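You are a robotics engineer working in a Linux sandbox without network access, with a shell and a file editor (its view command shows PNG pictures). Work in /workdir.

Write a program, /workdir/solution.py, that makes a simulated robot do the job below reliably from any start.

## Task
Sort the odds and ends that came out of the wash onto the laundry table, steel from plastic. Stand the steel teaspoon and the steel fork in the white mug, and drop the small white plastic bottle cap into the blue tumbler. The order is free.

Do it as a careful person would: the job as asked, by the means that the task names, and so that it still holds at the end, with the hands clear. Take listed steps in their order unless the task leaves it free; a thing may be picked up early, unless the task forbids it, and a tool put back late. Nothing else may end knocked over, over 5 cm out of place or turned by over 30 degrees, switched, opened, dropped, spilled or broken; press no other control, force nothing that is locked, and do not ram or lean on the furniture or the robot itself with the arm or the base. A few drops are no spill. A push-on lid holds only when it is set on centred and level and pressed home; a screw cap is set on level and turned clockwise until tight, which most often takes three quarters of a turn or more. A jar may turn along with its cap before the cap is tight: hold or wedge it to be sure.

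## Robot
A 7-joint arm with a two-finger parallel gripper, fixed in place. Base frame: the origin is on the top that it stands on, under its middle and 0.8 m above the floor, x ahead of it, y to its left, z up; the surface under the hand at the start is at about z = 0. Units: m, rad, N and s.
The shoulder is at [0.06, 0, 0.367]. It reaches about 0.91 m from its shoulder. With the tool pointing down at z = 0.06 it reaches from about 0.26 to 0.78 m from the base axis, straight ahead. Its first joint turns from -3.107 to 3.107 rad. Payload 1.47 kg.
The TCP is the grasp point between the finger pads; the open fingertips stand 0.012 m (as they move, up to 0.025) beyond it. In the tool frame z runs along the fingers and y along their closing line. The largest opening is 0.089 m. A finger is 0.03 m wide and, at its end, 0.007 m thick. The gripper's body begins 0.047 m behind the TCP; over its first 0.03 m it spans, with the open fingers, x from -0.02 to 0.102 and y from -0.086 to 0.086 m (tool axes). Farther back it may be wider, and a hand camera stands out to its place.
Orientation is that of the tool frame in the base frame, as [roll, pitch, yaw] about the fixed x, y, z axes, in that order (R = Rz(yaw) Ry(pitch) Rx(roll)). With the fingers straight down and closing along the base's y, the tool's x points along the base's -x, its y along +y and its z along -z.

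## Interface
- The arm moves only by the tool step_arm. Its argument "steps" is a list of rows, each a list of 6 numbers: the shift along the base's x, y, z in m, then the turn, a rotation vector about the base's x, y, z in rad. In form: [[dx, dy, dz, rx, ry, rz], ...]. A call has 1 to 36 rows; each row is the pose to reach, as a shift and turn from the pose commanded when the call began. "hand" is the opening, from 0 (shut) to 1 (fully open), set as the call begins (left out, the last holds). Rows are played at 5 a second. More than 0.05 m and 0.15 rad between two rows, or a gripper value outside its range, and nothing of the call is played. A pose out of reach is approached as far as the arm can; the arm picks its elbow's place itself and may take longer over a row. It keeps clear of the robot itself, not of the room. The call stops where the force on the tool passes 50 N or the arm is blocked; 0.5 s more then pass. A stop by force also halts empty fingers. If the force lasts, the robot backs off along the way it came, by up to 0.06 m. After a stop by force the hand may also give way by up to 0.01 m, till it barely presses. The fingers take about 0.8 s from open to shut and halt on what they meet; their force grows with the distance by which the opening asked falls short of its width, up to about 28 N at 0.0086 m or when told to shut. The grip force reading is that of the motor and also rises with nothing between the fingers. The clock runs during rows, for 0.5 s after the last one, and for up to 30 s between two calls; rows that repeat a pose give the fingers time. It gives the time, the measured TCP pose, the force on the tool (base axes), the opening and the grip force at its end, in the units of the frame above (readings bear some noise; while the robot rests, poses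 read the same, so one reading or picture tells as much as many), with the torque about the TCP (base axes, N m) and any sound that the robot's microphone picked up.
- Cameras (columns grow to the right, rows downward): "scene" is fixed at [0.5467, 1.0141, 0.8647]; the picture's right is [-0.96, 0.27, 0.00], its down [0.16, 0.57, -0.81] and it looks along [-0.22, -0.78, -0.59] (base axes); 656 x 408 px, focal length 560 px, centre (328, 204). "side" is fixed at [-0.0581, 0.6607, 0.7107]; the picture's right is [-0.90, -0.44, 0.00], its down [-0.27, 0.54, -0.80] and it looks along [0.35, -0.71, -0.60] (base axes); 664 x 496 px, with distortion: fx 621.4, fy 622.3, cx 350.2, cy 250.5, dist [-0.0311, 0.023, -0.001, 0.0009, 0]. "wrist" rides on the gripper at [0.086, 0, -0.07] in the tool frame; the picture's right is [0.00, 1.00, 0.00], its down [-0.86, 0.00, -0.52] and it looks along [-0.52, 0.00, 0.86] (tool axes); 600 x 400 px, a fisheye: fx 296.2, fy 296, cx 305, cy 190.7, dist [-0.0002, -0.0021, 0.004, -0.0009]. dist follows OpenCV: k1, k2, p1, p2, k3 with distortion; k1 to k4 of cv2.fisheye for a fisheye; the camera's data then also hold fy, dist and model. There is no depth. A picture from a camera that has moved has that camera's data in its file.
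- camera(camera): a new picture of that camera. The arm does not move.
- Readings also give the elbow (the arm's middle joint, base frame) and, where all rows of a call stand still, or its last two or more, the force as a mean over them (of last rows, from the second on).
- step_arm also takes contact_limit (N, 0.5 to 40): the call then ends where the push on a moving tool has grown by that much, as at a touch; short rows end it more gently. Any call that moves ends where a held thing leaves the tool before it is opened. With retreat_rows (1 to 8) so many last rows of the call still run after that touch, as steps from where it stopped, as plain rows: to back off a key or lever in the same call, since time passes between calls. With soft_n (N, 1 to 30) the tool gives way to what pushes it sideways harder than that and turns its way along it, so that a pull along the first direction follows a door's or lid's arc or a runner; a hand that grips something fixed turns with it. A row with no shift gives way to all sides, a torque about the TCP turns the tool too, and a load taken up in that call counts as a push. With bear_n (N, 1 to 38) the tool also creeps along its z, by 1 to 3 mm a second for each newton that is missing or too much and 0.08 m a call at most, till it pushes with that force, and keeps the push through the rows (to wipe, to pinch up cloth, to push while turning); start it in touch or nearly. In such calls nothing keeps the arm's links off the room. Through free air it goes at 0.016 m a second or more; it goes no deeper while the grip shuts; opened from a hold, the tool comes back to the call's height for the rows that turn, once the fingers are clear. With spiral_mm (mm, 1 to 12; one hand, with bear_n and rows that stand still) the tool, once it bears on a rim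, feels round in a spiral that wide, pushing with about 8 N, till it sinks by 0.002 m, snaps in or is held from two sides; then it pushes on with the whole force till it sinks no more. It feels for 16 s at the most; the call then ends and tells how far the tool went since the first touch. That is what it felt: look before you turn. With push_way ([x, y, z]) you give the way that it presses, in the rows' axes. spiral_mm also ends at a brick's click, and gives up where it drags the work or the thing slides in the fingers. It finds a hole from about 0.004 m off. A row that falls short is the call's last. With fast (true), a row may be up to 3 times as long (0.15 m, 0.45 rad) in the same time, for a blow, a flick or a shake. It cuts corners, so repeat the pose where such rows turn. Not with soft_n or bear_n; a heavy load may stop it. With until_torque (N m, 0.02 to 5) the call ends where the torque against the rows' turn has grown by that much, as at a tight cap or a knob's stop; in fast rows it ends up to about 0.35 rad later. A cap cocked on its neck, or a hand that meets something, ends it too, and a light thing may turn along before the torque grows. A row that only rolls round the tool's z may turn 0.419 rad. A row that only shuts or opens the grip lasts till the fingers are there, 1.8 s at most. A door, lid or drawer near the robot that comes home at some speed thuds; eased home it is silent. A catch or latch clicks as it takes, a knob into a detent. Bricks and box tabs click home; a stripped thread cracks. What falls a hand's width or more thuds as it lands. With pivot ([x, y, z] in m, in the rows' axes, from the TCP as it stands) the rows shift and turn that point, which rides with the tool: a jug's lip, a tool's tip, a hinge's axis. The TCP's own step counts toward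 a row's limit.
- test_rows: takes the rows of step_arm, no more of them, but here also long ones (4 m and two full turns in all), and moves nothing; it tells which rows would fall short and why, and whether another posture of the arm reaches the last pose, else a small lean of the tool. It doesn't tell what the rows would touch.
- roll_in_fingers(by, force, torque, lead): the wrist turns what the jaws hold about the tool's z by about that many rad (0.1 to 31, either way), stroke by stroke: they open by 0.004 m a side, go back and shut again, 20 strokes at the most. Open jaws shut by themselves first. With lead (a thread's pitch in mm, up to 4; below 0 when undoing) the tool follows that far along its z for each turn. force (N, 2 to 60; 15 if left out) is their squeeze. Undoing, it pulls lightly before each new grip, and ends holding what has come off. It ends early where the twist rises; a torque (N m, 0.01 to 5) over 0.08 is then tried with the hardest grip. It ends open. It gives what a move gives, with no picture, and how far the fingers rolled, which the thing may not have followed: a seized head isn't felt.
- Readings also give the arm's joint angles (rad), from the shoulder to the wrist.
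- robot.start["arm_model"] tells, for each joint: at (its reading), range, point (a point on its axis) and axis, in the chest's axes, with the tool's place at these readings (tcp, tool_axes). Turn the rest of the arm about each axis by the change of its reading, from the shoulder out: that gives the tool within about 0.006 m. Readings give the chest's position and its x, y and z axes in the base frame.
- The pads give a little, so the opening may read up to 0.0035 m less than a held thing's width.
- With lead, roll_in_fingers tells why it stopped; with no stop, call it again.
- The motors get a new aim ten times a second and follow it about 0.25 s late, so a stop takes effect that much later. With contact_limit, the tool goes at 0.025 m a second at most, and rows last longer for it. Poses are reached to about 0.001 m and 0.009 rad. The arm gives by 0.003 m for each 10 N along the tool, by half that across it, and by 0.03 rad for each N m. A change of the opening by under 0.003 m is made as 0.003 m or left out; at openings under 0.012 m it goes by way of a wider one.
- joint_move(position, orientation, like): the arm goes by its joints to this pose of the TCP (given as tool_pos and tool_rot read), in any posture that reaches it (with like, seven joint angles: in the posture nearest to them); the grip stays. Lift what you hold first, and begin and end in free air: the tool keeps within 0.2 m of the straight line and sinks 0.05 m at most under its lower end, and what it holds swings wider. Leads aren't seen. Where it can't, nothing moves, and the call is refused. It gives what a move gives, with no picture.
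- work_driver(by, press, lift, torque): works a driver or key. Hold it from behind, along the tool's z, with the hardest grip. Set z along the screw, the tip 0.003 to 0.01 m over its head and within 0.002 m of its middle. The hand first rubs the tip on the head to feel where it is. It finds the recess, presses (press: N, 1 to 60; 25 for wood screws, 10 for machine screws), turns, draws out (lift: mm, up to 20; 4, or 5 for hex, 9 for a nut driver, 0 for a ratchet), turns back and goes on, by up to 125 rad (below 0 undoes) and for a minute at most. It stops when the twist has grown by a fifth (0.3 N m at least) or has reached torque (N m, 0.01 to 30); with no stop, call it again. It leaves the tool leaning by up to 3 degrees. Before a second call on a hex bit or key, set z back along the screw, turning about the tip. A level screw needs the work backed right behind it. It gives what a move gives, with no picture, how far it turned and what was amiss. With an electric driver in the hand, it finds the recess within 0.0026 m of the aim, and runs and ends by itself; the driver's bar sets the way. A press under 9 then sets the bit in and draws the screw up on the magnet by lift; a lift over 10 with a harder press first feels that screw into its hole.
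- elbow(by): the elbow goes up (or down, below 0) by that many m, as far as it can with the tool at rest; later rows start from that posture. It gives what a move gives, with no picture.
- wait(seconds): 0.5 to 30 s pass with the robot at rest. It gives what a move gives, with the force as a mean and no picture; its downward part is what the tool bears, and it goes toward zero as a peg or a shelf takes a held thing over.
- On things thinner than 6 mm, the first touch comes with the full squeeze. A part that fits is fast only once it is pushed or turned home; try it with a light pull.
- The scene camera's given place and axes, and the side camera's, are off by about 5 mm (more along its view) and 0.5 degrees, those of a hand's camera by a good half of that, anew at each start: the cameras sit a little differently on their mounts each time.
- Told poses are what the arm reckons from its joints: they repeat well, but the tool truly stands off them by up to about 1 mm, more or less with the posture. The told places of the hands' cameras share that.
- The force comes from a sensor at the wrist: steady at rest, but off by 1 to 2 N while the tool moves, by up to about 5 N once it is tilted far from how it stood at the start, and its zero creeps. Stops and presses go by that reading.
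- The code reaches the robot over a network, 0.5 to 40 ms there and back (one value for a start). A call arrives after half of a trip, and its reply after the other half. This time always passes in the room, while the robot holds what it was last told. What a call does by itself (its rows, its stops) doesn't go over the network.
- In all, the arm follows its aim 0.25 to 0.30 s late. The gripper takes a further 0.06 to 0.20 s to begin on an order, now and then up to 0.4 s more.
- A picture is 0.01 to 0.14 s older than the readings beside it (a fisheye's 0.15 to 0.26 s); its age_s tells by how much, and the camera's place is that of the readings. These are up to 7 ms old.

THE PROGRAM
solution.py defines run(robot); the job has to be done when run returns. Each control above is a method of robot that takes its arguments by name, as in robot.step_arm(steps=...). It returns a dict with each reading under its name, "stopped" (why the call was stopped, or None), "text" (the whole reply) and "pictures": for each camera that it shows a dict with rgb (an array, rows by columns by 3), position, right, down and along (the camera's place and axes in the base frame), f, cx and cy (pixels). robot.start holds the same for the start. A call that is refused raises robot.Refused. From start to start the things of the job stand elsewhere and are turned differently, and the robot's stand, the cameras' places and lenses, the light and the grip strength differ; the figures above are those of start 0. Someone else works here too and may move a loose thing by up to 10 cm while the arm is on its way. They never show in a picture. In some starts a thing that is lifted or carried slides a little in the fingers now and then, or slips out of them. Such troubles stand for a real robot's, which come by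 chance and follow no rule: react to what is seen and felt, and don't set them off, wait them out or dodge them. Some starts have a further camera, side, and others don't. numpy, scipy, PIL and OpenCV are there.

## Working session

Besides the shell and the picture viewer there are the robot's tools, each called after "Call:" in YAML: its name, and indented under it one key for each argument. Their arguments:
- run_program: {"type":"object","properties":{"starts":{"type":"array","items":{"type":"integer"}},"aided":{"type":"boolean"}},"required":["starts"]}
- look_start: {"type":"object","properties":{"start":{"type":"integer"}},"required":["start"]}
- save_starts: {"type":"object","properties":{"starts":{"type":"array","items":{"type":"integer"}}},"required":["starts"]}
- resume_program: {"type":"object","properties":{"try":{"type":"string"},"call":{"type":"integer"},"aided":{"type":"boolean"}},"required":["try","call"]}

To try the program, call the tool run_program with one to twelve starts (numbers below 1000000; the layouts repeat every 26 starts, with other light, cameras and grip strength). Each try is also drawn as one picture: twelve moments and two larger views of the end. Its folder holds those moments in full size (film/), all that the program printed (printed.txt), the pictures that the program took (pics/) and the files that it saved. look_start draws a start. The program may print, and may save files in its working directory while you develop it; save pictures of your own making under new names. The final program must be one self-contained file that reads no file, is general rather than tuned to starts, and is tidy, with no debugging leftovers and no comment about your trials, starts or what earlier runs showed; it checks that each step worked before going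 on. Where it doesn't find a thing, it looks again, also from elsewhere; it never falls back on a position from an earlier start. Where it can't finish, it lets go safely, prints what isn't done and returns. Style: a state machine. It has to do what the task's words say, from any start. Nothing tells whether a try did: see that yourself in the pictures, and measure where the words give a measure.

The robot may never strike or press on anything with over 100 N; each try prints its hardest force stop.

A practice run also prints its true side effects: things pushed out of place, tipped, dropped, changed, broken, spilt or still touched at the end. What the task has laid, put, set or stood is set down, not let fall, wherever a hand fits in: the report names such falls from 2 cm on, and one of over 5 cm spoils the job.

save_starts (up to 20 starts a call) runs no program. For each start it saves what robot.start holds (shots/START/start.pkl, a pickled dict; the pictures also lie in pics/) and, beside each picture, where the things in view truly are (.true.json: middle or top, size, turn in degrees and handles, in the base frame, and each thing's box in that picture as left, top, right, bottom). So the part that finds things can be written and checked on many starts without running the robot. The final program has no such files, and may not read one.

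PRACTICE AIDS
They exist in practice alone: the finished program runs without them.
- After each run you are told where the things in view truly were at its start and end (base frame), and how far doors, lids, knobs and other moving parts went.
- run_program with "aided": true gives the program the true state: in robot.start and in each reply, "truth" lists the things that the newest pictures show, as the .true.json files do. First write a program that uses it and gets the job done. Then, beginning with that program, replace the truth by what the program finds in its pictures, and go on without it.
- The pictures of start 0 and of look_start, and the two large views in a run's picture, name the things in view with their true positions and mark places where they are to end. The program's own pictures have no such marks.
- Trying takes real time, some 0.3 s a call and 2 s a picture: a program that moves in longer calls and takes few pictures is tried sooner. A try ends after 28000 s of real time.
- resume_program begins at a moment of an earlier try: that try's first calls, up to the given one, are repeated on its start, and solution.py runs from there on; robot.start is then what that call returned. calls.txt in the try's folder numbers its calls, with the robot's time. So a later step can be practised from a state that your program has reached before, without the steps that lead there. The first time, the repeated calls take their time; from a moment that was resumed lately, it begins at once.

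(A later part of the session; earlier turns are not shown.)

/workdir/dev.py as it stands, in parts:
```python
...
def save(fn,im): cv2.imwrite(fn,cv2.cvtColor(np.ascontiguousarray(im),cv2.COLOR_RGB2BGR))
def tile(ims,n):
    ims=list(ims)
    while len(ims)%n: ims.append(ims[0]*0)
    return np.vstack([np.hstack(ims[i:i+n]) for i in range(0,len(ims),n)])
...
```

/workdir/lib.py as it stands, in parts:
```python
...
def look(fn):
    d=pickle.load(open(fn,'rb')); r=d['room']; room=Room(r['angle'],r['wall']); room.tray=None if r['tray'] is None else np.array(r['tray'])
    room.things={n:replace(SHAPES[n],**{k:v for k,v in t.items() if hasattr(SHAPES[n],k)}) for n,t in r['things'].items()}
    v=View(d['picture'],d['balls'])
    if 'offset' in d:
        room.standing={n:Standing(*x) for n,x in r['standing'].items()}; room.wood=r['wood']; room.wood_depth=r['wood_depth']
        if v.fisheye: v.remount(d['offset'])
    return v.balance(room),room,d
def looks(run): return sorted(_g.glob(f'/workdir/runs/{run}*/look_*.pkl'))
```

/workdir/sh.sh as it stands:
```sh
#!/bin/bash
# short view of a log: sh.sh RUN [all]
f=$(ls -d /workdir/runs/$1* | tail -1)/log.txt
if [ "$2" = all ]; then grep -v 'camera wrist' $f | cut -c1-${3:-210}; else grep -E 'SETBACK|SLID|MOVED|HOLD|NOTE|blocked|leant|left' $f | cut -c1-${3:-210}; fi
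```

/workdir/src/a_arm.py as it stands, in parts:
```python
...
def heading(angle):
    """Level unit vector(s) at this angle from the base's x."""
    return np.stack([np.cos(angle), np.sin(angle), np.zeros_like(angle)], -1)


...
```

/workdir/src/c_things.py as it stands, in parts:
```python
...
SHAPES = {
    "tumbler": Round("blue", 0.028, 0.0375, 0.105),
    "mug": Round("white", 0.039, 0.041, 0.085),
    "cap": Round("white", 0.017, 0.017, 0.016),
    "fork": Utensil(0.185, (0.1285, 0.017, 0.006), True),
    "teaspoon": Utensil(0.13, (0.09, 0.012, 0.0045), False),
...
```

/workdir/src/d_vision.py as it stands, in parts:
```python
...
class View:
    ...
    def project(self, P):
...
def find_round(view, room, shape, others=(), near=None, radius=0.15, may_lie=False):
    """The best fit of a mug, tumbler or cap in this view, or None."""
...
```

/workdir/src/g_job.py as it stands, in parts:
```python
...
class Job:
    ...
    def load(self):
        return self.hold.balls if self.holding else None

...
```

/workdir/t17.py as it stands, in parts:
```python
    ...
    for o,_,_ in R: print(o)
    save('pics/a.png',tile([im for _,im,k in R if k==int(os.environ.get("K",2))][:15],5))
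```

Call:
run_program:
  starts: [20,21,22,23,24,25]
  aided: true

```text
start 20: the program ran to its end; ended at 269 s after 160 calls; force stops 0; side effects: none; picture: runs/026_start20/film.png
truly, at the start (base frame, m): teaspoon middle [0.242, 0.121, 0.002], turned 49.0 degrees; fork middle [0.13, 0.331, 0.002], turned -107.0 degrees; bottle cap middle [0.31, 0.239, 0.008], turned 137.0 degrees; plastic tumbler middle [0.019, 0.351, 0.053], turned 179.0 degrees; pillowcase middle [0.088, 0.653, 0.009], its own corners [[0.229, 0.49, 0.009], [0.232, 0.788, 0.015], [-0.034, 0.805, 0.009], [-0.038, 0.506, 0.011]], 100% lying open
truly, at the end (base frame, m): teaspoon middle [0.371, 0.384, 0.06], turned -124.0 degrees; fork middle [0.393, 0.398, 0.079], turned -161.0 degrees; bottle cap middle [0.02, 0.351, 0.012], turned -118.0 degrees; plastic tumbler middle [0.019, 0.351, 0.053], turned 179.0 degrees; enamel mug middle [0.355, 0.385, 0.043], turned 164.0 degrees; peg jaw middle [0.257, -0.046, 0.009], turned to -0.0 degrees (shut 0.0, open 18.0); clothes peg middle [0.248, -0.046, 0.009], turned 93.0 degrees; clothes peg middle [0.227, -0.046, 0.009], turned -87.0 degrees; clothes peg middle [0.279, -0.046, 0.009], turned 93.0 degrees; peg jaw middle [0.288, -0.046, 0.009], turned to -0.0 degrees (shut 0.0, open 18.0); peg jaw middle [0.218, -0.046, 0.009], turned to -0.0 degrees (shut 0.0, open 18.0); peg jaw middle [0.311, -0.046, 0.009], turned to -0.0 degrees (shut 0.0, open 18.0); clothes peg middle [0.32, -0.046, 0.009], turned -86.0 degrees; clothes peg middle [0.341, -0.046, 0.009], turned 94.0 degrees; peg jaw middle [0.35, -0.045, 0.009], turned to -0.0 degrees (shut 0.0, open 18.0)
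truly, parts that move: peg jaw turns from 0 (shut) to 18 (open) degrees: -0 at the start, -0 to -0 on the way, -0 at the end; peg jaw turns from 0 (shut) to 18 (open) degrees: -0 at the start, -0 to -0 on the way, -0 at the end; peg jaw turns from 0 (shut) to 18 (open) degrees: -0 at the start, -0 to -0 on the way, -0 at the end; peg jaw turns from 0 (shut) to 18 (open) degrees: -0 at the start, -0 to -0 on the way, -0 at the end; peg jaw turns from 0 (shut) to 18 (open) degrees: -0 at the start, -0 to -0 on the way, -0 at the end; peg jaw turns from 0 (shut) to 18 (open) degrees: -0 at the start, -0 to -0 on the way, -0 at the end; peg jaw turns from 0 (shut) to 18 (open) degrees: -0 at the start, -0 to -0 on the way, -0 at the end; peg jaw turns from 0 (shut) to 18 (open) degrees: -0 at the start, -0 to -0 on the way, -0 at the end
fork, grasp: the jaws shut to 0.0000 m, not to 0.0170 m
The cap is in the tumbler.
The fork is in the mug.
The teaspoon is in the mug.

start 21: the program ran to its end; ended at 664 s after 478 calls; force stops 0; side effects: none; picture: runs/026_start21/film.png
truly, at the start (base frame, m): teaspoon middle [0.349, 0.098, 0.002], turned 4.0 degrees; fork middle [0.227, 0.292, 0.002], turned -19.0 degrees; bottle cap middle [0.226, 0.114, 0.008], turned 165.0 degrees; plastic tumbler middle [0.19, 0.386, 0.053], turned -134.0 degrees
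truly, at the end (base frame, m): teaspoon middle [0.365, 0.451, 0.063], turned 163.0 degrees; fork middle [0.389, 0.465, 0.078], turned -140.0 degrees; bottle cap middle [0.193, 0.396, 0.021], turned 166.0 degrees; plastic tumbler middle [0.19, 0.387, 0.053], turned -134.0 degrees; enamel mug middle [0.363, 0.465, 0.043], turned 100.0 degrees
truly, parts that move: peg jaw turns from 0 (shut) to 18 (open) degrees: -0 at the start, -0 to -0 on the way, -0 at the end; peg jaw turns from 0 (shut) to 18 (open) degrees: -0 at the start, -0 to -0 on the way, -0 at the end; peg jaw turns from 0 (shut) to 18 (open) degrees: -0 at the start, -0 to -0 on the way, -0 at the end; peg jaw turns from 0 (shut) to 18 (open) degrees: -0 at the start, -0 to -0 on the way, -0 at the end; peg jaw turns from 0 (shut) to 18 (open) degrees: -0 at the start, -0 to -0 on the way, -0 at the end; peg jaw turns from 0 (shut) to 18 (open) degrees: -0 at the start, -0 to -0 on the way, -0 at the end; peg jaw turns from 0 (shut) to 18 (open) degrees: -0 at the start, -0 to -0 on the way, -0 at the end; peg jaw turns from 0 (shut) to 18 (open) degrees: -0 at the start, -0 to -0 on the way, -0 at the end
solution.py:1679: UserWarning: Gimbal lock detected. Setting third angle to zero since it is not possible to uniquely determine all angles.
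  if (not carefully or cost < best[0][2] + 0.4) and self.travel(postures[0], carefully):
teaspoon, verify: it is not to be seen in the mug
teaspoon, inspect: the teaspoon is not where it was
teaspoon, inspect: the teaspoon is not where it was
teaspoon, inspect: the teaspoon is not where it was
Not done: the teaspoon was not seen to be in the mug.

start 22: the program ran to its end; ended at 491 s after 348 calls; force stops 0; side effects: none; picture: runs/026_start22/film.png
truly, at the start (base frame, m): teaspoon middle [0.318, -0.123, 0.002], turned 131.0 degrees; fork middle [0.322, 0.045, 0.002], turned 140.0 degrees; bottle cap middle [0.231, -0.118, 0.008], turned -160.0 degrees; plastic tumbler middle [0.407, 0.091, 0.053], turned -112.0 degrees; enamel mug middle [0.531, 0.022, 0.043], turned -104.0 degrees
truly, at the end (base frame, m): teaspoon middle [0.532, 0.033, 0.06], turned 62.0 degrees; fork middle [0.531, 0.008, 0.079], turned 100.0 degrees; bottle cap middle [0.403, 0.097, 0.012], turned -109.0 degrees; plastic tumbler middle [0.407, 0.091, 0.053], turned -112.0 degrees; enamel mug middle [0.531, 0.022, 0.043], turned -104.0 degrees
truly, parts that move: peg jaw turns from 0 (shut) to 18 (open) degrees: -0 at the start, -0 to -0 on the way, -0 at the end; peg jaw turns from 0 (shut) to 18 (open) degrees: -0 at the start, -0 to -0 on the way, -0 at the end; peg jaw turns from 0 (shut) to 18 (open) degrees: -0 at the start, -0 to -0 on the way, -0 at the end; peg jaw turns from 0 (shut) to 18 (open) degrees: -0 at the start, -0 to -0 on the way, -0 at the end; peg jaw turns from 0 (shut) to 18 (open) degrees: -0 at the start, -0 to -0 on the way, -0 at the end; peg jaw turns from 0 (shut) to 18 (open) degrees: -0 at the start, -0 to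 -0 on the way, -0 at the end; peg jaw turns from 0 (shut) to 18 (open) degrees: -0 at the start, -0 to -0 on the way, -0 at the end; peg jaw turns from 0 (shut) to 18 (open) degrees: -0 at the start, -0 to -0 on the way, -0 at the end
teaspoon, verify: the mug is not where it was
teaspoon, verify: it is not to be seen in the mug
teaspoon, inspect: the teaspoon is not where it was
teaspoon, inspect: the teaspoon is not where it was

start 23: the program ran to its end; ended at 360 s after 233 calls; force stops 0; side effects: none; picture: runs/026_start23/film.png
truly, at the start (base frame, m): teaspoon middle [0.092, -0.195, 0.002], turned -118.0 degrees; fork middle [0.296, -0.222, 0.002], turned 51.0 degrees; bottle cap middle [0.046, -0.312, 0.008], turned -22.0 degrees; plastic tumbler middle [0.256, 0.062, 0.053], turned 125.0 degrees; laundry window casement middle [0.083, -0.499, 0.692], turned to 0.0 degrees (shut 0.0, open 70.0); clothes peg middle [-0.046, -0.363, 0.009], turned -177.0 degrees; peg jaw middle [-0.046, -0.354, 0.009], turned to -0.0 degrees (shut 0.0, open 18.0); peg jaw middle [-0.046, -0.331, 0.009], turned to -0.0 degrees (shut 0.0, open 18.0); clothes peg middle [-0.046, -0.322, 0.009], turned -3.0 degrees; peg jaw middle [-0.046, -0.3, 0.009], turned to -0.0 degrees (shut 0.0, open 18.0); clothes peg middle [-0.046, -0.291, 0.009], turned 4.0 degrees; clothes peg middle [-0.046, -0.27, 0.009], turned -176.0 degrees; peg jaw middle [-0.046, -0.261, 0.009], turned to -0.0 degrees (shut 0.0, open 18.0)
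truly, at the end (base frame, m): teaspoon middle [0.494, -0.356, 0.058], turned 139.0 degrees; fork middle [0.586, -0.356, 0.004], turned 24.0 degrees; bottle cap middle [0.257, 0.064, 0.012], turned 20.0 degrees; plastic tumbler middle [0.257, 0.064, 0.053], turned 125.0 degrees; enamel mug middle [0.468, -0.346, 0.043], turned 153.0 degrees; peg jaw middle [-0.046, -0.207, 0.009], turned to -0.0 degrees (shut 0.0, open 18.0); clothes peg middle [-0.046, -0.198, 0.009], turned 3.0 degrees; clothes peg middle [-0.046, -0.177, 0.009], turned -177.0 degrees; peg jaw middle [-0.046, -0.168, 0.009], turned to -0.0 degrees (shut 0.0, open 18.0); clothes peg middle [-0.046, -0.229, 0.009], turned 3.0 degrees; peg jaw middle [-0.046, -0.238, 0.009], turned to -0.0 degrees (shut 0.0, open 18.0); peg jaw middle [-0.046, -0.261, 0.009], turned to -0.0 degrees (shut 0.0, open 18.0); clothes peg middle [-0.046, -0.27, 0.009], turned -176.0 degrees; clothes peg middle [-0.046, -0.291, 0.009], turned 4.0 degrees; clothes peg middle [-0.046, -0.322, 0.009], turned -3.0 degrees; peg jaw middle [-0.046, -0.331, 0.009], turned to -0.0 degrees (shut 0.0, open 18.0)
truly, parts that move: laundry window casement turns from 0 (shut) to 70 (open) degrees: 0 at the start, 0 to 0 on the way, 0 at the end; peg jaw turns from 0 (shut) to 18 (open) degrees: -0 at the start, -0 to -0 on the way, -0 at the end; peg jaw turns from 0 (shut) to 18 (open) degrees: -0 at the start, -0 to -0 on the way, -0 at the end; peg jaw turns from 0 (shut) to 18 (open) degrees: -0 at the start, -0 to -0 on the way, -0 at the end; peg jaw turns from 0 (shut) to 18 (open) degrees: -0 at the start, -0 to -0 on the way, -0 at the end; peg jaw turns from 0 (shut) to 18 (open) degrees: -0 at the start, -0 to -0 on the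 way, -0 at the end; peg jaw turns from 0 (shut) to 18 (open) degrees: -0 at the start, -0 to -0 on the way, -0 at the end; peg jaw turns from 0 (shut) to 18 (open) degrees: -0 at the start, -0 to -0 on the way, -0 at the end
fork, carry: the arm did not arrive: the held thing left the tool; the commanded pose is now the measured one
fork, verify: it is not to be seen in the mug
The cap is in the tumbler.
The fork is in the mug.

start 24: the program ran to its end; ended at 441 s after 327 calls; force stops 0; side effects: none; picture: runs/026_start24/film.png
truly, at the start (base frame, m): teaspoon middle [0.237, -0.114, 0.002], turned 85.0 degrees; mug top [0.361, -0.03, 0.004], turned -24.0 degrees; fork middle [0.18, 0.102, 0.002], turned 145.0 degrees; bottle cap middle [0.402, -0.154, 0.008], turned 58.0 degrees; plastic tumbler middle [0.229, 0.268, 0.053], turned 160.0 degrees; enamel mug middle [0.374, -0.036, 0.043], turned -24.0 degrees
truly, at the end (base frame, m): teaspoon middle [0.362, -0.037, 0.063], turned 84.0 degrees; mug top [0.361, -0.03, 0.004], turned -23.0 degrees; fork middle [0.359, -0.058, 0.078], turned 93.0 degrees; plastic tumbler middle [0.23, 0.268, 0.053], turned 160.0 degrees; enamel mug middle [0.374, -0.036, 0.043], turned -23.0 degrees; clothes peg middle [0.128, -0.193, 0.009], turned -132.0 degrees; clothes peg middle [0.143, -0.208, 0.009], turned 48.0 degrees; peg jaw middle [0.15, -0.214, 0.009], turned to -0.0 degrees (shut 0.0, open 18.0); peg jaw middle [0.121, -0.187, 0.009], turned to -0.0 degrees (shut 0.0, open 18.0); clothes peg middle [0.165, -0.23, 0.009], turned 48.0 degrees; peg jaw middle [0.171, -0.236, 0.009], turned to -0.0 degrees (shut 0.0, open 18.0); peg jaw middle [0.187, -0.253, 0.009], turned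 to -0.0 degrees (shut 0.0, open 18.0); clothes peg middle [0.194, -0.259, 0.009], turned -131.0 degrees; clothes peg middle [0.208, -0.274, 0.009], turned 49.0 degrees; peg jaw middle [0.215, -0.28, 0.009], turned to -0.0 degrees (shut 0.0, open 18.0); clothes peg middle [0.231, -0.296, 0.009], turned 42.0 degrees
truly, parts that move: peg jaw turns from 0 (shut) to 18 (open) degrees: -0 at the start, -0 to -0 on the way, -0 at the end; peg jaw turns from 0 (shut) to 18 (open) degrees: -0 at the start, -0 to -0 on the way, -0 at the end; peg jaw turns from 0 (shut) to 18 (open) degrees: -0 at the start, -0 to -0 on the way, -0 at the end; peg jaw turns from 0 (shut) to 18 (open) degrees: -0 at the start, -0 to -0 on the way, -0 at the end; peg jaw turns from 0 (shut) to 18 (open) degrees: -0 at the start, -0 to -0 on the way, -0 at the end; peg jaw turns from 0 (shut) to 18 (open) degrees: -0 at the start, -0 to -0 on the way, -0 at the end; peg jaw turns from 0 (shut) to 18 (open) degrees: -0 at the start, -0 to -0 on the way, -0 at the end; peg jaw turns from 0 (shut) to 18 (open) degrees: -0 at the start, -0 to -0 on the way, -0 at the end
teaspoon, deliver: it slipped out of the fingers
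teaspoon, verify: the mug is not where it was
teaspoon, aim: the mug is not where it was
teaspoon, verify: the mug is not where it was

start 25: the program ran to its end; ended at 491 s after 344 calls; force stops 0; side effects: none; picture: runs/026_start25/film.png
truly, at the start (base frame, m): teaspoon middle [0.201, -0.011, 0.002], turned -127.0 degrees; mug top [0.429, 0.078, 0.004], turned 57.0 degrees; fork middle [0.241, 0.073, 0.002], turned -41.0 degrees; bottle cap middle [0.366, -0.165, 0.008], turned -136.0 degrees; plastic tumbler middle [0.174, 0.277, 0.053], turned 60.0 degrees
truly, at the end (base frame, m): teaspoon middle [0.43, 0.07, 0.062], turned 139.0 degrees; mug top [0.43, 0.077, 0.004], turned 57.0 degrees; fork middle [0.455, 0.091, 0.079], turned -135.0 degrees; bottle cap middle [0.177, 0.275, 0.012], turned 6.0 degrees; plastic tumbler middle [0.174, 0.277, 0.053], turned 60.0 degrees; enamel mug middle [0.439, 0.09, 0.043], turned 57.0 degrees
truly, parts that move: peg jaw turns from 0 (shut) to 18 (open) degrees: -0 at the start, -0 to -0 on the way, -0 at the end; peg jaw turns from 0 (shut) to 18 (open) degrees: -0 at the start, -0 to -0 on the way, -0 at the end; peg jaw turns from 0 (shut) to 18 (open) degrees: -0 at the start, -0 to -0 on the way, -0 at the end; peg jaw turns from 0 (shut) to 18 (open) degrees: -0 at the start, -0 to -0 on the way, -0 at the end; peg jaw turns from 0 (shut) to 18 (open) degrees: -0 at the start, -0 to -0 on the way, -0 at the end; peg jaw turns from 0 (shut) to 18 (open) degrees: -0 at the start, -0 to -0 on the way, -0 at the end; peg jaw turns from 0 (shut) to 18 (open) degrees: -0 at the start, -0 to -0 on the way, -0 at the end; peg jaw turns from 0 (shut) to 18 (open) degrees: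 -0 at the start, -0 to -0 on the way, -0 at the end
teaspoon, grasp: the jaws shut to 0.0000 m, not to 0.0120 m
teaspoon, verify: the mug is not where it was
teaspoon, verify: the mug is not where it was
teaspoon, aim: the mug is not where it was
Not done: the teaspoon was not seen to be in the mug.
```

```bash
cd /workdir && for s in 21 22 23 24 25; do echo == $s; ./sh.sh 026_start$s s 130 | grep -v "HOLD" | head -22; done
```

```text
== 21
   NOTE floor 0.53
  39 step_arm 0.6067415730337079 cl= t=62.9 p=[0.19   0.3825 0.1488] f=[0.1 0.  0.1] m=[-0.01  0.01  0.  ] w=0.0544 g=0.1    off=[
   NOTE floor 1.57
  76 step_arm 0.3707865168539326 cl= t=120.7 p=[0.3804 0.4583 0.1859] f=[-0.6 -0.1  0.3] m=[ 0.02 -0.03  0.01] w=0.0326 g=0.0    o
   NOTE standing fork 0.36 lean 36 true lean 39 z 0.077 d=[-0.6262 -1.3808  3.78  ]
   NOTE standing fork 0.37 lean 37 true lean 39 z 0.077 d=[-0.5073 -1.3508  2.8053]
  114 step_arm 0.3707865168539326 cl= t=188.0 p=[0.3458 0.4609 0.134 ] f=[-1.5  0.1 -0.3] m=[ 0.02 -0.03  0.15] w=0.0326 g=0.2    
   NOTE standing fork 0.36 lean 38 true lean 38 z 0.078 d=[-0.5645 -0.6494  1.3613]
   NOTE standing spoon 0.15 lean 39 true lean 28 z 0.063 d=[ 5.3006 -3.0512 -6.4053]
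   NOTE standing fork 0.37 lean 36 true lean 38 z 0.078 d=[-1.0398 -1.4268  2.4153]
   NOTE standing spoon 0.17 lean 41 true lean 28 z 0.063 d=[ 6.4613 -3.5438 -7.7121]
SETBACK teaspoon verify it is not to be seen in the mug
   NOTE standing fork 0.37 lean 37 true lean 38 z 0.078 d=[-0.3591 -0.7847  1.663 ]
   NOTE standing spoon 0.20 lean 39 true lean 28 z 0.063 d=[ 5.0428 -2.6152 -6.4053]
SETBACK teaspoon inspect the teaspoon is not where it was
   NOTE standing fork 0.33 lean 37 true lean 38 z 0.078 d=[-0.4554 -0.9301  1.9546]
   NOTE standing spoon 0.19 lean 39 true lean 28 z 0.063 d=[ 1.8985 -8.1388 -6.3446]
SETBACK teaspoon inspect the teaspoon is not where it was
   NOTE standing fork 0.33 lean 37 true lean 38 z 0.078 d=[-0.3472 -0.8015  1.663 ]
   NOTE standing spoon 0.19 lean 35 true lean 28 z 0.063 d=[ 2.3419 -1.0066 -4.0494]
SETBACK teaspoon inspect the teaspoon is not where it was
   NOTE standing fork 0.31 lean 36 true lean 38 z 0.078 d=[-1.183  -1.7086  2.78  ]
== 22
   NOTE floor 0.60
  39 step_arm 0.6067415730337079 cl= t=61.1 p=[0.4135 0.0882 0.144 ] f=[-0.2 -0.4 -0.5] m=[ 0.05 -0.02  0.  ] w=0.0537 g=0.1    of
   NOTE floor 1.82
  77 step_arm 0.3707865168539326 cl= t=122.5 p=[0.5357 0.0007 0.1663] f=[ 2.7 -1.4  0.5] m=[ 0.18  0.22 -0.28] w=0.0326 g=0.1    o
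   NOTE standing fork 0.37 lean 36 true lean 39 z 0.078 d=[1.3518 1.1863 2.9088]
   NOTE standing fork 0.43 lean 36 true lean 39 z 0.078 d=[1.2045 1.8201 2.4955]
  116 step_arm 0.3707865168539326 cl= t=186.8 p=[0.5366 0.0383 0.1274] f=[ 3.9 -1.1  0.7] m=[ 0.1   0.03 -0.54] w=0.0326 g=0.1    
SETBACK teaspoon verify the mug is not where it was
   NOTE standing fork 0.40 lean 37 true lean 37 z 0.079 d=[ 1.315  -0.8624  0.5012]
   NOTE standing spoon 0.21 lean 38 true lean 33 z 0.06 d=[ 0.4988 -1.0325 -2.7506]
   NOTE standing fork 0.41 lean 36 true lean 37 z 0.079 d=[1.8172 1.3599 3.7662]
   NOTE standing spoon 0.18 lean 35 true lean 33 z 0.06 d=[ 1.0198  0.6273 -1.0513]
SETBACK teaspoon verify it is not to be seen in the mug
   NOTE standing fork 0.41 lean 36 true lean 37 z 0.079 d=[0.9925 0.8194 2.226 ]
   NOTE standing spoon 0.21 lean 37 true lean 33 z 0.06 d=[ 0.2399 -1.9321 -2.293 ]
SETBACK teaspoon inspect the teaspoon is not where it was
   NOTE standing fork 0.39 lean 34 true lean 37 z 0.079 d=[1.4201 1.3729 5.4795]
   NOTE standing spoon 0.20 lean 37 true lean 33 z 0.06 d=[ 0.427  -1.5277 -2.2618]
SETBACK teaspoon inspect the teaspoon is not where it was
   NOTE standing fork 0.43 lean 37 true lean 37 z 0.079 d=[ 1.3378 -0.1617  1.3133]
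   NOTE standing spoon 0.22 lean 38 true lean 33 z 0.06 d=[ 0.6705 -1.198  -2.801 ]
   NOTE standing fork 0.42 lean 34 true lean 37 z 0.079 d=[1.2755 1.5826 3.7159]
== 23
   NOTE floor 0.48
  45 step_arm 0.6067415730337079 cl= t=70.7 p=[0.2583 0.0657 0.1551] f=[ 0.2  0.8 -0.2] m=[-0.11  0.04  0.01] w=0.054 g=0.1    off
   NOTE floor 1.68
   MOVED fork [0.296, -0.222, 0.002] -> [0.243, -0.287, 0.002] 50.0 0
  68 step_arm  cl= t=106.7 p=[ 0.2481 -0.2782  0.1424] f=[-0.2  0.  -0.5] m=[ 0.   -0.03  0.  ] w=0.014 g=23.0    off=[84.4 -0.3 -
  72 joint_move  cl= t=112.7 p=[ 0.5069 -0.3114  0.3078] f=[ 0.4  5.  -1.6] m=[-0.17  0.01  0.02] w=0.0156 g=22.8 dq=0.03   off=[7
  73 joint_move  cl= t=113.9 p=[ 0.4912 -0.3368  0.2894] f=[ 0.3  2.3 -0.9] m=[-0.1   0.08  0.17] w=0.0 g=18.4 dq=0.02 LEFT  off=[
SETBACK fork carry the arm did not arrive: the held thing left the tool; the commanded pose is now the measured one
   MOVED fork [0.582, -0.37, 0.012] -> [0.586, -0.356, 0.004] 24.0 1
   NOTE standing fork 0.11 lean 31 true lean 89 z 0.004 d=[-138.6853   -6.7541   81.5462]
   NOTE standing fork 0.14 lean 26 true lean 89 z 0.004 d=[-131.8937   -7.9228   85.2375]
SETBACK fork verify it is not to be seen in the mug
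   NOTE standing fork 0.13 lean 24 true lean 89 z 0.004 d=[-67.4944   8.1212  86.5895]
   NOTE standing fork 0.38 lean 36 true lean 89 z 0.004 d=[-72.7569  14.5761  79.2218]
   NOTE standing fork 0.13 lean 28 true lean 89 z 0.004 d=[-69.9816  -9.7674  83.8075]
   NOTE standing fork 0.13 lean 29 true lean 89 z 0.004 d=[-73.1881  -9.7485  82.8108]
   NOTE standing spoon 0.10 lean 38 true lean 90 z 0.002 d=[ 220.798  -125.2731   55.2275]
  220 step_arm 0.3707865168539326 cl= t=341.6 p=[ 0.4693 -0.3312  0.1199] f=[-0.4  1.5 -1.6] m=[-0.17 -0.1   0.08] w=0.0328 g=0.1 
   NOTE standing fork 0.17 lean 41 true lean 89 z 0.004 d=[-130.2086   19.0547   72.1038]
   NOTE standing spoon 0.37 lean 36 true lean 35 z 0.058 d=[0.5343 1.0281 0.8988]
== 24
   NOTE floor 0.40
  42 step_arm 0.6067415730337079 cl= t=66.8 p=[0.2265 0.2671 0.1531] f=[-0.2  0.2  0.1] m=[-0.03 -0.02  0.01] w=0.0536 g=0.1    of
   NOTE floor 1.29
  77 step_arm 0.3707865168539326 cl= t=122.7 p=[ 0.3615 -0.0635  0.1669] f=[-0.3  0.1  0.2] m=[ 0.   -0.03  0.05] w=0.0333 g=0.0  
   NOTE standing fork 0.46 lean 39 true lean 39 z 0.078 d=[-0.3838 -0.4815 -0.0246]
   NOTE standing fork 0.48 lean 37 true lean 39 z 0.078 d=[0.2485 1.5535 1.702 ]
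  112 step_arm  cl=2.5 t=178.9 p=[ 0.3653 -0.0214  0.1133] f=[-0.3  0.3 -0.1] m=[-0.04 -0.01  0.07] w=0.0 g=15.9  LEFT  off=[3.4 4
SETBACK teaspoon deliver it slipped out of the fingers
SETBACK teaspoon verify the mug is not where it was
SETBACK teaspoon aim the mug is not where it was
SETBACK teaspoon verify the mug is not where it was
SETBACK teaspoon aim the mug is not where it was
   NOTE standing fork 0.28 lean 36 true lean 38 z 0.078 d=[0.0304 1.3319 2.6712]
   NOTE standing spoon 0.23 lean 38 true lean 37 z 0.063 d=[ 1.3135  0.093  -5.8025]
== 25
   NOTE floor 0.40
  38 step_arm 0.6067415730337079 cl= t=62.0 p=[0.1695 0.2778 0.1493] f=[-0.3  0.  -0.1] m=[ 0.   -0.05  0.  ] w=0.0545 g=0.0    of
   NOTE floor 1.48
  76 step_arm 0.3707865168539326 cl= t=119.7 p=[0.426  0.0738 0.1206] f=[ 0.8 -0.1 -1. ] m=[ 0.11 -0.03  0.1 ] w=0.0328 g=0.0    o
   NOTE standing fork 0.54 lean 38 true lean 39 z 0.077 d=[ 0.0818 -0.1774  2.197 ]
   NOTE standing fork 0.53 lean 37 true lean 39 z 0.077 d=[-1.0426 -0.8066  2.8451]
   MOVED teaspoon [0.201, -0.011, 0.002] -> [0.287, 0.021, 0.002] -126.0 0
SETBACK teaspoon grasp the jaws shut to 0.0000 m, not to 0.0120 m
   NOTE standing fork 0.53 lean 38 true lean 39 z 0.077 d=[-1.2586 -0.6954  1.9953]
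   MOVED fork [0.443, 0.1, 0.077] -> [0.448, 0.096, 0.077] -127.0 51
   MOVED fork [0.448, 0.096, 0.077] -> [0.455, 0.091, 0.079] -135.0 53
  139 step_arm 0.3707865168539326 cl= t=234.0 p=[0.4251 0.0762 0.1241] f=[-0.7  1.9 -1.2] m=[-0.25 -0.14 -0.11] w=0.0328 g=0.1    
SETBACK teaspoon verify the mug is not where it was
SETBACK teaspoon verify the mug is not where it was
SETBACK teaspoon aim the mug is not where it was
SETBACK teaspoon verify the mug is not where it was
```

```bash
cd /workdir && cat > t20.py <<'E'
# crops of mug looks: t20.py RUN:n,n ...  (n = look numbers; 'v' = all verify/aim looks of the spoon)
from lib import *
import sys,glob
ims=[]
for a in sys.argv[1:]:
    run,ns=a.split(':'); fns=looks(run)
    if ns[0]=='v':
        fns=[f for f in fns if (lambda d:d['state'] in('verify','aim') and d['name']==('teaspoon' if ns[1]=='t' else 'fork'))(pickle.load(open(f,'rb')))][int(ns[2]):][:5]
    else: fns=[f for f in fns if int(f[-7:-4]) in map(int,ns.split(','))]
    for fn in fns:
        v,room,d=look(fn); tr=d['truth']['mug']; c=np.array(tr['centre'])-0.0147*heading(np.radians(tr['yaw']))
        ves=replace(SHAPES['mug'],at=tuple(c[:2])); fit=find_round(v,room,SHAPES['mug'],room.in_mug if 'mug' in room.things else (),ves.at,0.02); f2=find_round(v,room,SHAPES['mug'],(),ves.at,0.02)
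        im=(255*(v.rgb/255.)**0.65).astype(np.uint8); c=v.project(ves.landmark).round().astype(int)
        im=cv2.resize(cv2.copyMakeBorder(im,100,100,100,100,0)[c[1]:c[1]+200,c[0]:c[0]+200],(300,300),interpolation=cv2.INTER_CUBIC)
        cv2.putText(im,f"{run[9:]}/{fn[-7:-4]} {d['state']} {fit.score if fit else 0:.2f} {f2.score if f2 else 0:.2f}",(3,14),0,0.45,(255,255,0),1); ims.append(im)
save('pics/a.png',tile(ims,5))
E
python t20.py 026_start21:vt1 026_start22:vt1 026_start24:vt1 026_start25:vt2 026_start23:vf1
```

```text
(no output)
```

View /workdir/pics/a.png

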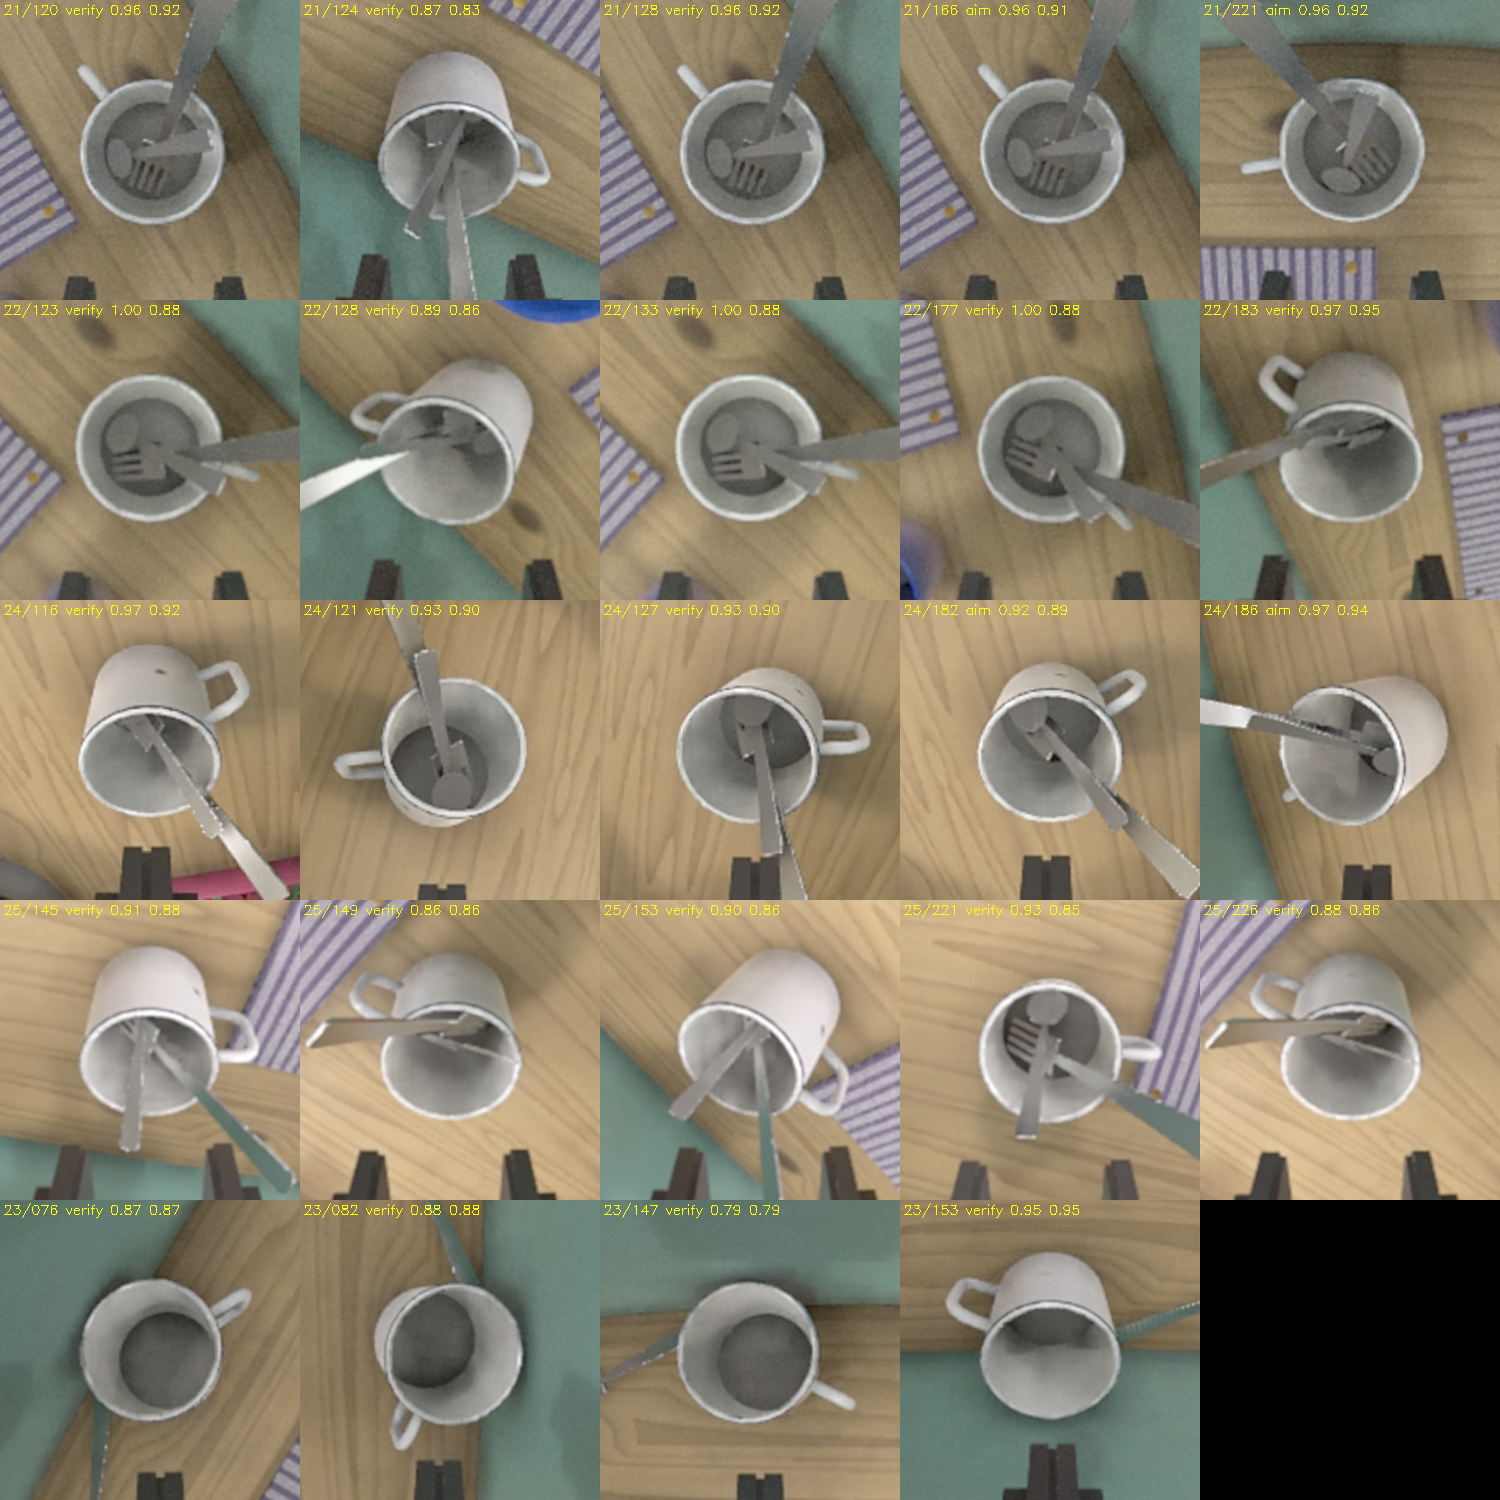

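```bash
cd /workdir && ./sh.sh 026_start23 all 170 | sed -n '/STATE carry fork/,/STATE choose/p' | head -40; cat t9.py | head -20; ls runs/026_start23/look_* | sed 's/.*look_//; s/.pkl//' | tr '\n' ' '
```

```text
STATE carry fork [180s]
   ROUTE careful 3 dq=2.3 0.9s
  69 joint_move  cl= t=109.0 p=[ 0.2299 -0.21    0.1578] f=[-0.1 -0.5 -0.4] m=[ 0.04 -0.02 -0.03] w=0.014 g=22.5 dq=0.01   off=[83.3  0.4  0.1]
  70 joint_move  cl= t=110.2 p=[ 0.187  -0.163   0.1993] f=[ 0.  -0.6  0.4] m=[ 0.01 -0.07 -0.07] w=0.014 g=23.2 dq=0.02   off=[83.1 -0.3  0. ]
  71 joint_move  cl= t=111.5 p=[ 0.3143 -0.2892  0.2595] f=[ 0.5  1.5 -0.2] m=[-0.11  0.02  0.1 ] w=0.014 g=22.9 dq=0.03   off=[84.   0.3  0.7]
  72 joint_move  cl= t=112.7 p=[ 0.5069 -0.3114  0.3078] f=[ 0.4  5.  -1.6] m=[-0.17  0.01  0.02] w=0.0156 g=22.8 dq=0.03   off=[75.   5.1 13.2] SLID
  73 joint_move  cl= t=113.9 p=[ 0.4912 -0.3368  0.2894] f=[ 0.3  2.3 -0.9] m=[-0.1   0.08  0.17] w=0.0 g=18.4 dq=0.02 LEFT  off=[-200.9  -94.8   15.7] SLID heard: thud
SETBACK fork carry the arm did not arrive: the held thing left the tool; the commanded pose is now the measured one
STATE recover fork [195s]
STATE verify fork [195s]
   MOVED fork [0.582, -0.37, 0.012] -> [0.586, -0.356, 0.004] 24.0 1
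  74 joint_move  cl= t=115.6 p=[ 0.529  -0.2922  0.2277] f=[ 0.5  1.5 -0.1] m=[-0.17  0.06  0.04] w=0.0 g=18.7 dq=0.03  
   OBS tumb 1.00 e=3 d=0.6 | teas 0.91 e=4 d=1.3 dy=-2 | *mug 0.87 e=3 d=1.8 ears4 1.3s [ 0.5  2.1 -2.2 -2.3  3.1 -0.1] wall 0.396 -89.8 tray 0.010 0.143
   NOTE standing fork 0.11 lean 31 true lean 89 z 0.004 d=[-138.6853   -6.7541   81.5462]
  77 joint_move  cl= t=120.6 p=[ 0.5513 -0.2739  0.2439] f=[ 0.3  0.5 -0.6] m=[-0.07  0.05  0.  ] w=0.0 g=17.8 dq=0.02  
  78 joint_move  cl= t=122.1 p=[ 0.5689 -0.2614  0.2754] f=[ 0.3  0.8 -0.9] m=[-0.13  0.03  0.  ] w=0.0 g=18.4 dq=0.02  
  79 joint_move  cl= t=123.8 p=[ 0.5142 -0.2867  0.2546] f=[ 0.1  0.5 -0.7] m=[-0.08 -0.01  0.02] w=0.0 g=18.1 dq=0.06  
  80 joint_move  cl= t=125.5 p=[ 0.4531 -0.3064  0.2355] f=[ 0.2  0.4 -0.5] m=[-0.06  0.02  0.02] w=0.0 g=17.7 dq=0.08  
   OBS tumb 1.00 e=3 d=0.7 | teas 0.91 e=4 d=1.3 dy=-2 | *mug 0.88 e=3 d=1.7 ears4 1.4s [ 0.6  2.  -2.2 -2.6  3.1  0. ] wall 0.396 -89.8 tray 0.010 0.143
   NOTE standing fork 0.14 lean 26 true lean 89 z 0.004 d=[-131.8937   -7.9228   85.2375]
SETBACK fork verify it is not to be seen in the mug
STATE recover fork [224s]
STATE choose fork [224s]
from lib import *
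import sys
ims=[]
for a in sys.argv[1:]:
    run,ns=a.split(':'); L=looks(run)
    for fn in (L[slice(*map(int,ns.split('-')))] if '-' in ns else [f for f in L if int(f[-7:-4]) in map(int,ns.split(','))]):
        v,room,d=look(fn); im=(v.rgb*(0.6+0.4*v.open[...,None])).astype(np.uint8); im=cv2.resize(im,(600,400))
        cv2.putText(im,run[-7:]+' '+fn[-7:-4]+' '+str(d['state'])+' '+str(d['name']),(5,20),0,0.6,(255,255,0),2); ims.append(im)
im=tile(ims,3 if len(ims)>4 else 2)
save('pics/a.png',im if im.shape[1]<1500 else cv2.resize(im,None,fx=0.8,fy=0.8,interpolation=cv2.INTER_AREA))
007 015 018 021 027 038 040 042 050 053 056 061 076 082 085 087 089 094 096 098 103 105 107 110 112 114 117 119 121 124 126 128 131 133 135 139 141 143 147 153 157 162 168 186 189 192 197 213 215 217 227 231 233 
```

```bash
cd /workdir && python t9.py 026_start23:85,87,89,94,96,103,110,117,231 && sed -n 66,76p runs/026_start23/calls.txt | cut -c1-330; ls runs/026_start23/film; sed -n 55,135p src/b_room.py
```

```text
66 102.7 s step_arm
67 103.8 s step_arm
68 106.7 s step_arm
69 109.0 s joint_move
70 110.2 s joint_move
71 111.5 s joint_move
72 112.7 s joint_move
73 113.9 s joint_move
74 115.6 s joint_move
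75 116.6 s wait
76 116.6 s camera
00_0s.png
01_26s.png
02_50s.png
03_70s.png
04_97s.png
05_122s.png
06_146s.png
07_167s.png
08_203s.png
09_242s.png
10_303s.png
11_360s.png
        if self.tray is not None:
            ok &= box_gap(Q * (1, 1, 0), *self.tray) > margin
        return ok

    def wood_gap(self, P):
        """How far points lie, seen from above, inside the open wooden part of the table."""
        cells = (P[..., :2] / GRID_CELL + GRID_REACH).round().astype(int).clip(0, 2 * GRID_REACH - 1)
        return self.wood_depth[cells[..., 0], cells[..., 1]]

    def add_wood(self, shows_wood):
        """Widens the known wooden part by the table points for which shows_wood holds."""
        P = (np.stack(np.mgrid[:2 * GRID_REACH, :2 * GRID_REACH, :1], -1)[:, :, 0] - (GRID_REACH, GRID_REACH, 0)) * GRID_CELL
        self.wood |= shows_wood(P)
        for thing in self.things.values():
            self.wood |= thing.gap(P) < 0.01
        wood = cv2.morphologyEx(self.wood.astype(np.uint8), cv2.MORPH_CLOSE, np.ones((5, 5))) > 0
        wood &= self.on_table(P) & (box_gap(P + PLATE[0][2] * UP, *PLATE) > 0)
        self.wood_depth = (distance_transform_edt(wood) - distance_transform_edt(~wood)) * GRID_CELL

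    def landing_gap(self, P, skip=()):
        """How far points lie, seen from above, from places where a falling thing would do harm or be lost."""
        vessels = [self.things[name] for name in VESSELS if name in self.things and name not in skip]
        return np.minimum.reduce([self.wood_gap(P)] + [vessel.gap(P * (1, 1, 0)) for vessel in vessels])

    def furniture_gap(self, P):
        Q = P @ self.axes.T
        gaps = [self.wall - Q[..., 1], box_gap(Q, (-2, self.wall - 0.025, 0.325), (2, 2, 0.36)),
                box_gap(Q, (TABLE_SPAN[1], -0.3, -1), (2, 2, 0.2))]
        return np.minimum.reduce(gaps if self.tray is None else gaps + [box_gap(Q, *self.tray)])

    def things_gap(self, P, skip=()):
        """Distance from the loose things. One that is to be entered is named in skip with "in " before it."""
        gap = np.full(P.shape[:-1], 1.0)
        for name, thing in self.things.items():
            if name not in skip:
                gap = np.minimum(gap, thing.gap(P, hollow="in " + name in skip))
        for utensil in self.in_mug:
            gap = np.minimum(gap, utensil.handle_gap(P) - (0 if "in mug" in skip else 0.015))
        return gap

    def gap(self, P, skip=()):
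        return np.minimum.reduce([self.furniture_gap(P), stand_gap(P), self.things_gap(P, skip)])


class Planner:
    """Finds postures and joint paths that keep clear of the room and of the robot itself."""

    def __init__(self, arm, room):
        self.arm, self.room, self.random = arm, room, np.random.default_rng(0)
        self.whim = 0.0           # how much chance has a say, so that a new try differs from a failed one

    def hand_gap(self, T, opening, load=None, skip=(), berth=0.0):
        """Room to spare round the hand at the tool poses T. load: the balls of what it holds, given this berth."""
        balls = hand_balls(opening)
        P, radius, body = apply(T, balls[:, :3]), balls[:, 3], balls[:, 3] > 0.01
        gap = np.minimum.reduce([
            self.room.furniture_gap(P) - np.where(body, 0.010, 0.004), stand_gap(P) - STAND_MARGIN,
            self.room.things_gap(P, skip) - np.where(body, 0.008, 0.003), P[..., 2] - np.where(body, 0.006, -0.03)])
        gap = (gap - radius).min(-1)
        if load is not None:
            gap = np.minimum(gap, (self.room.gap(apply(T, load[:, :3]), skip) - load[:, 3] - berth).min(-1))
        return gap

    def link_gap(self, F, opening):
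        """Room to spare round the arm's links, and between them and the hand."""
        P, radius, link = self.arm.link_balls(F), LINK_BALLS[:, 4], LINK_BALLS[:, 0]
        room = np.minimum.reduce([self.room.furniture_gap(P), self.room.things_gap(P), P[..., 2]])
        room -= np.where(link >= 5, 0.015, 0.035)
        room[:, link >= 2] = np.minimum(room[:, link >= 2], stand_gap(P[:, link >= 2]) - STAND_MARGIN)
        hand = hand_balls(opening)
        hand = hand[hand[:, 3] > 0.0075]
        far = np.concatenate([P[:, link >= 4], apply(F[:, 6] @ self.arm.tool, hand[:, :3])], 1)
        far_radius = np.r_[radius[link >= 4], hand[:, 3]]
        near = link <= 2
        between = np.linalg.norm(far[:, :, None] - P[:, None, near], axis=-1) - far_radius[:, None] - radius[near]
        wrist = (link == 3) | (link == 4)
        folded = (np.linalg.norm(far[:, -len(hand):, None] - P[:, None, wrist], axis=-1)
                  - hand[:, 3, None] - radius[wrist])
        return np.minimum.reduce([(room - radius).min(1), between.min((1, 2)) - 0.005, folded.min((1, 2)) - 0.005])

    def travel_gaps(self, q, opening, load, landing):
```

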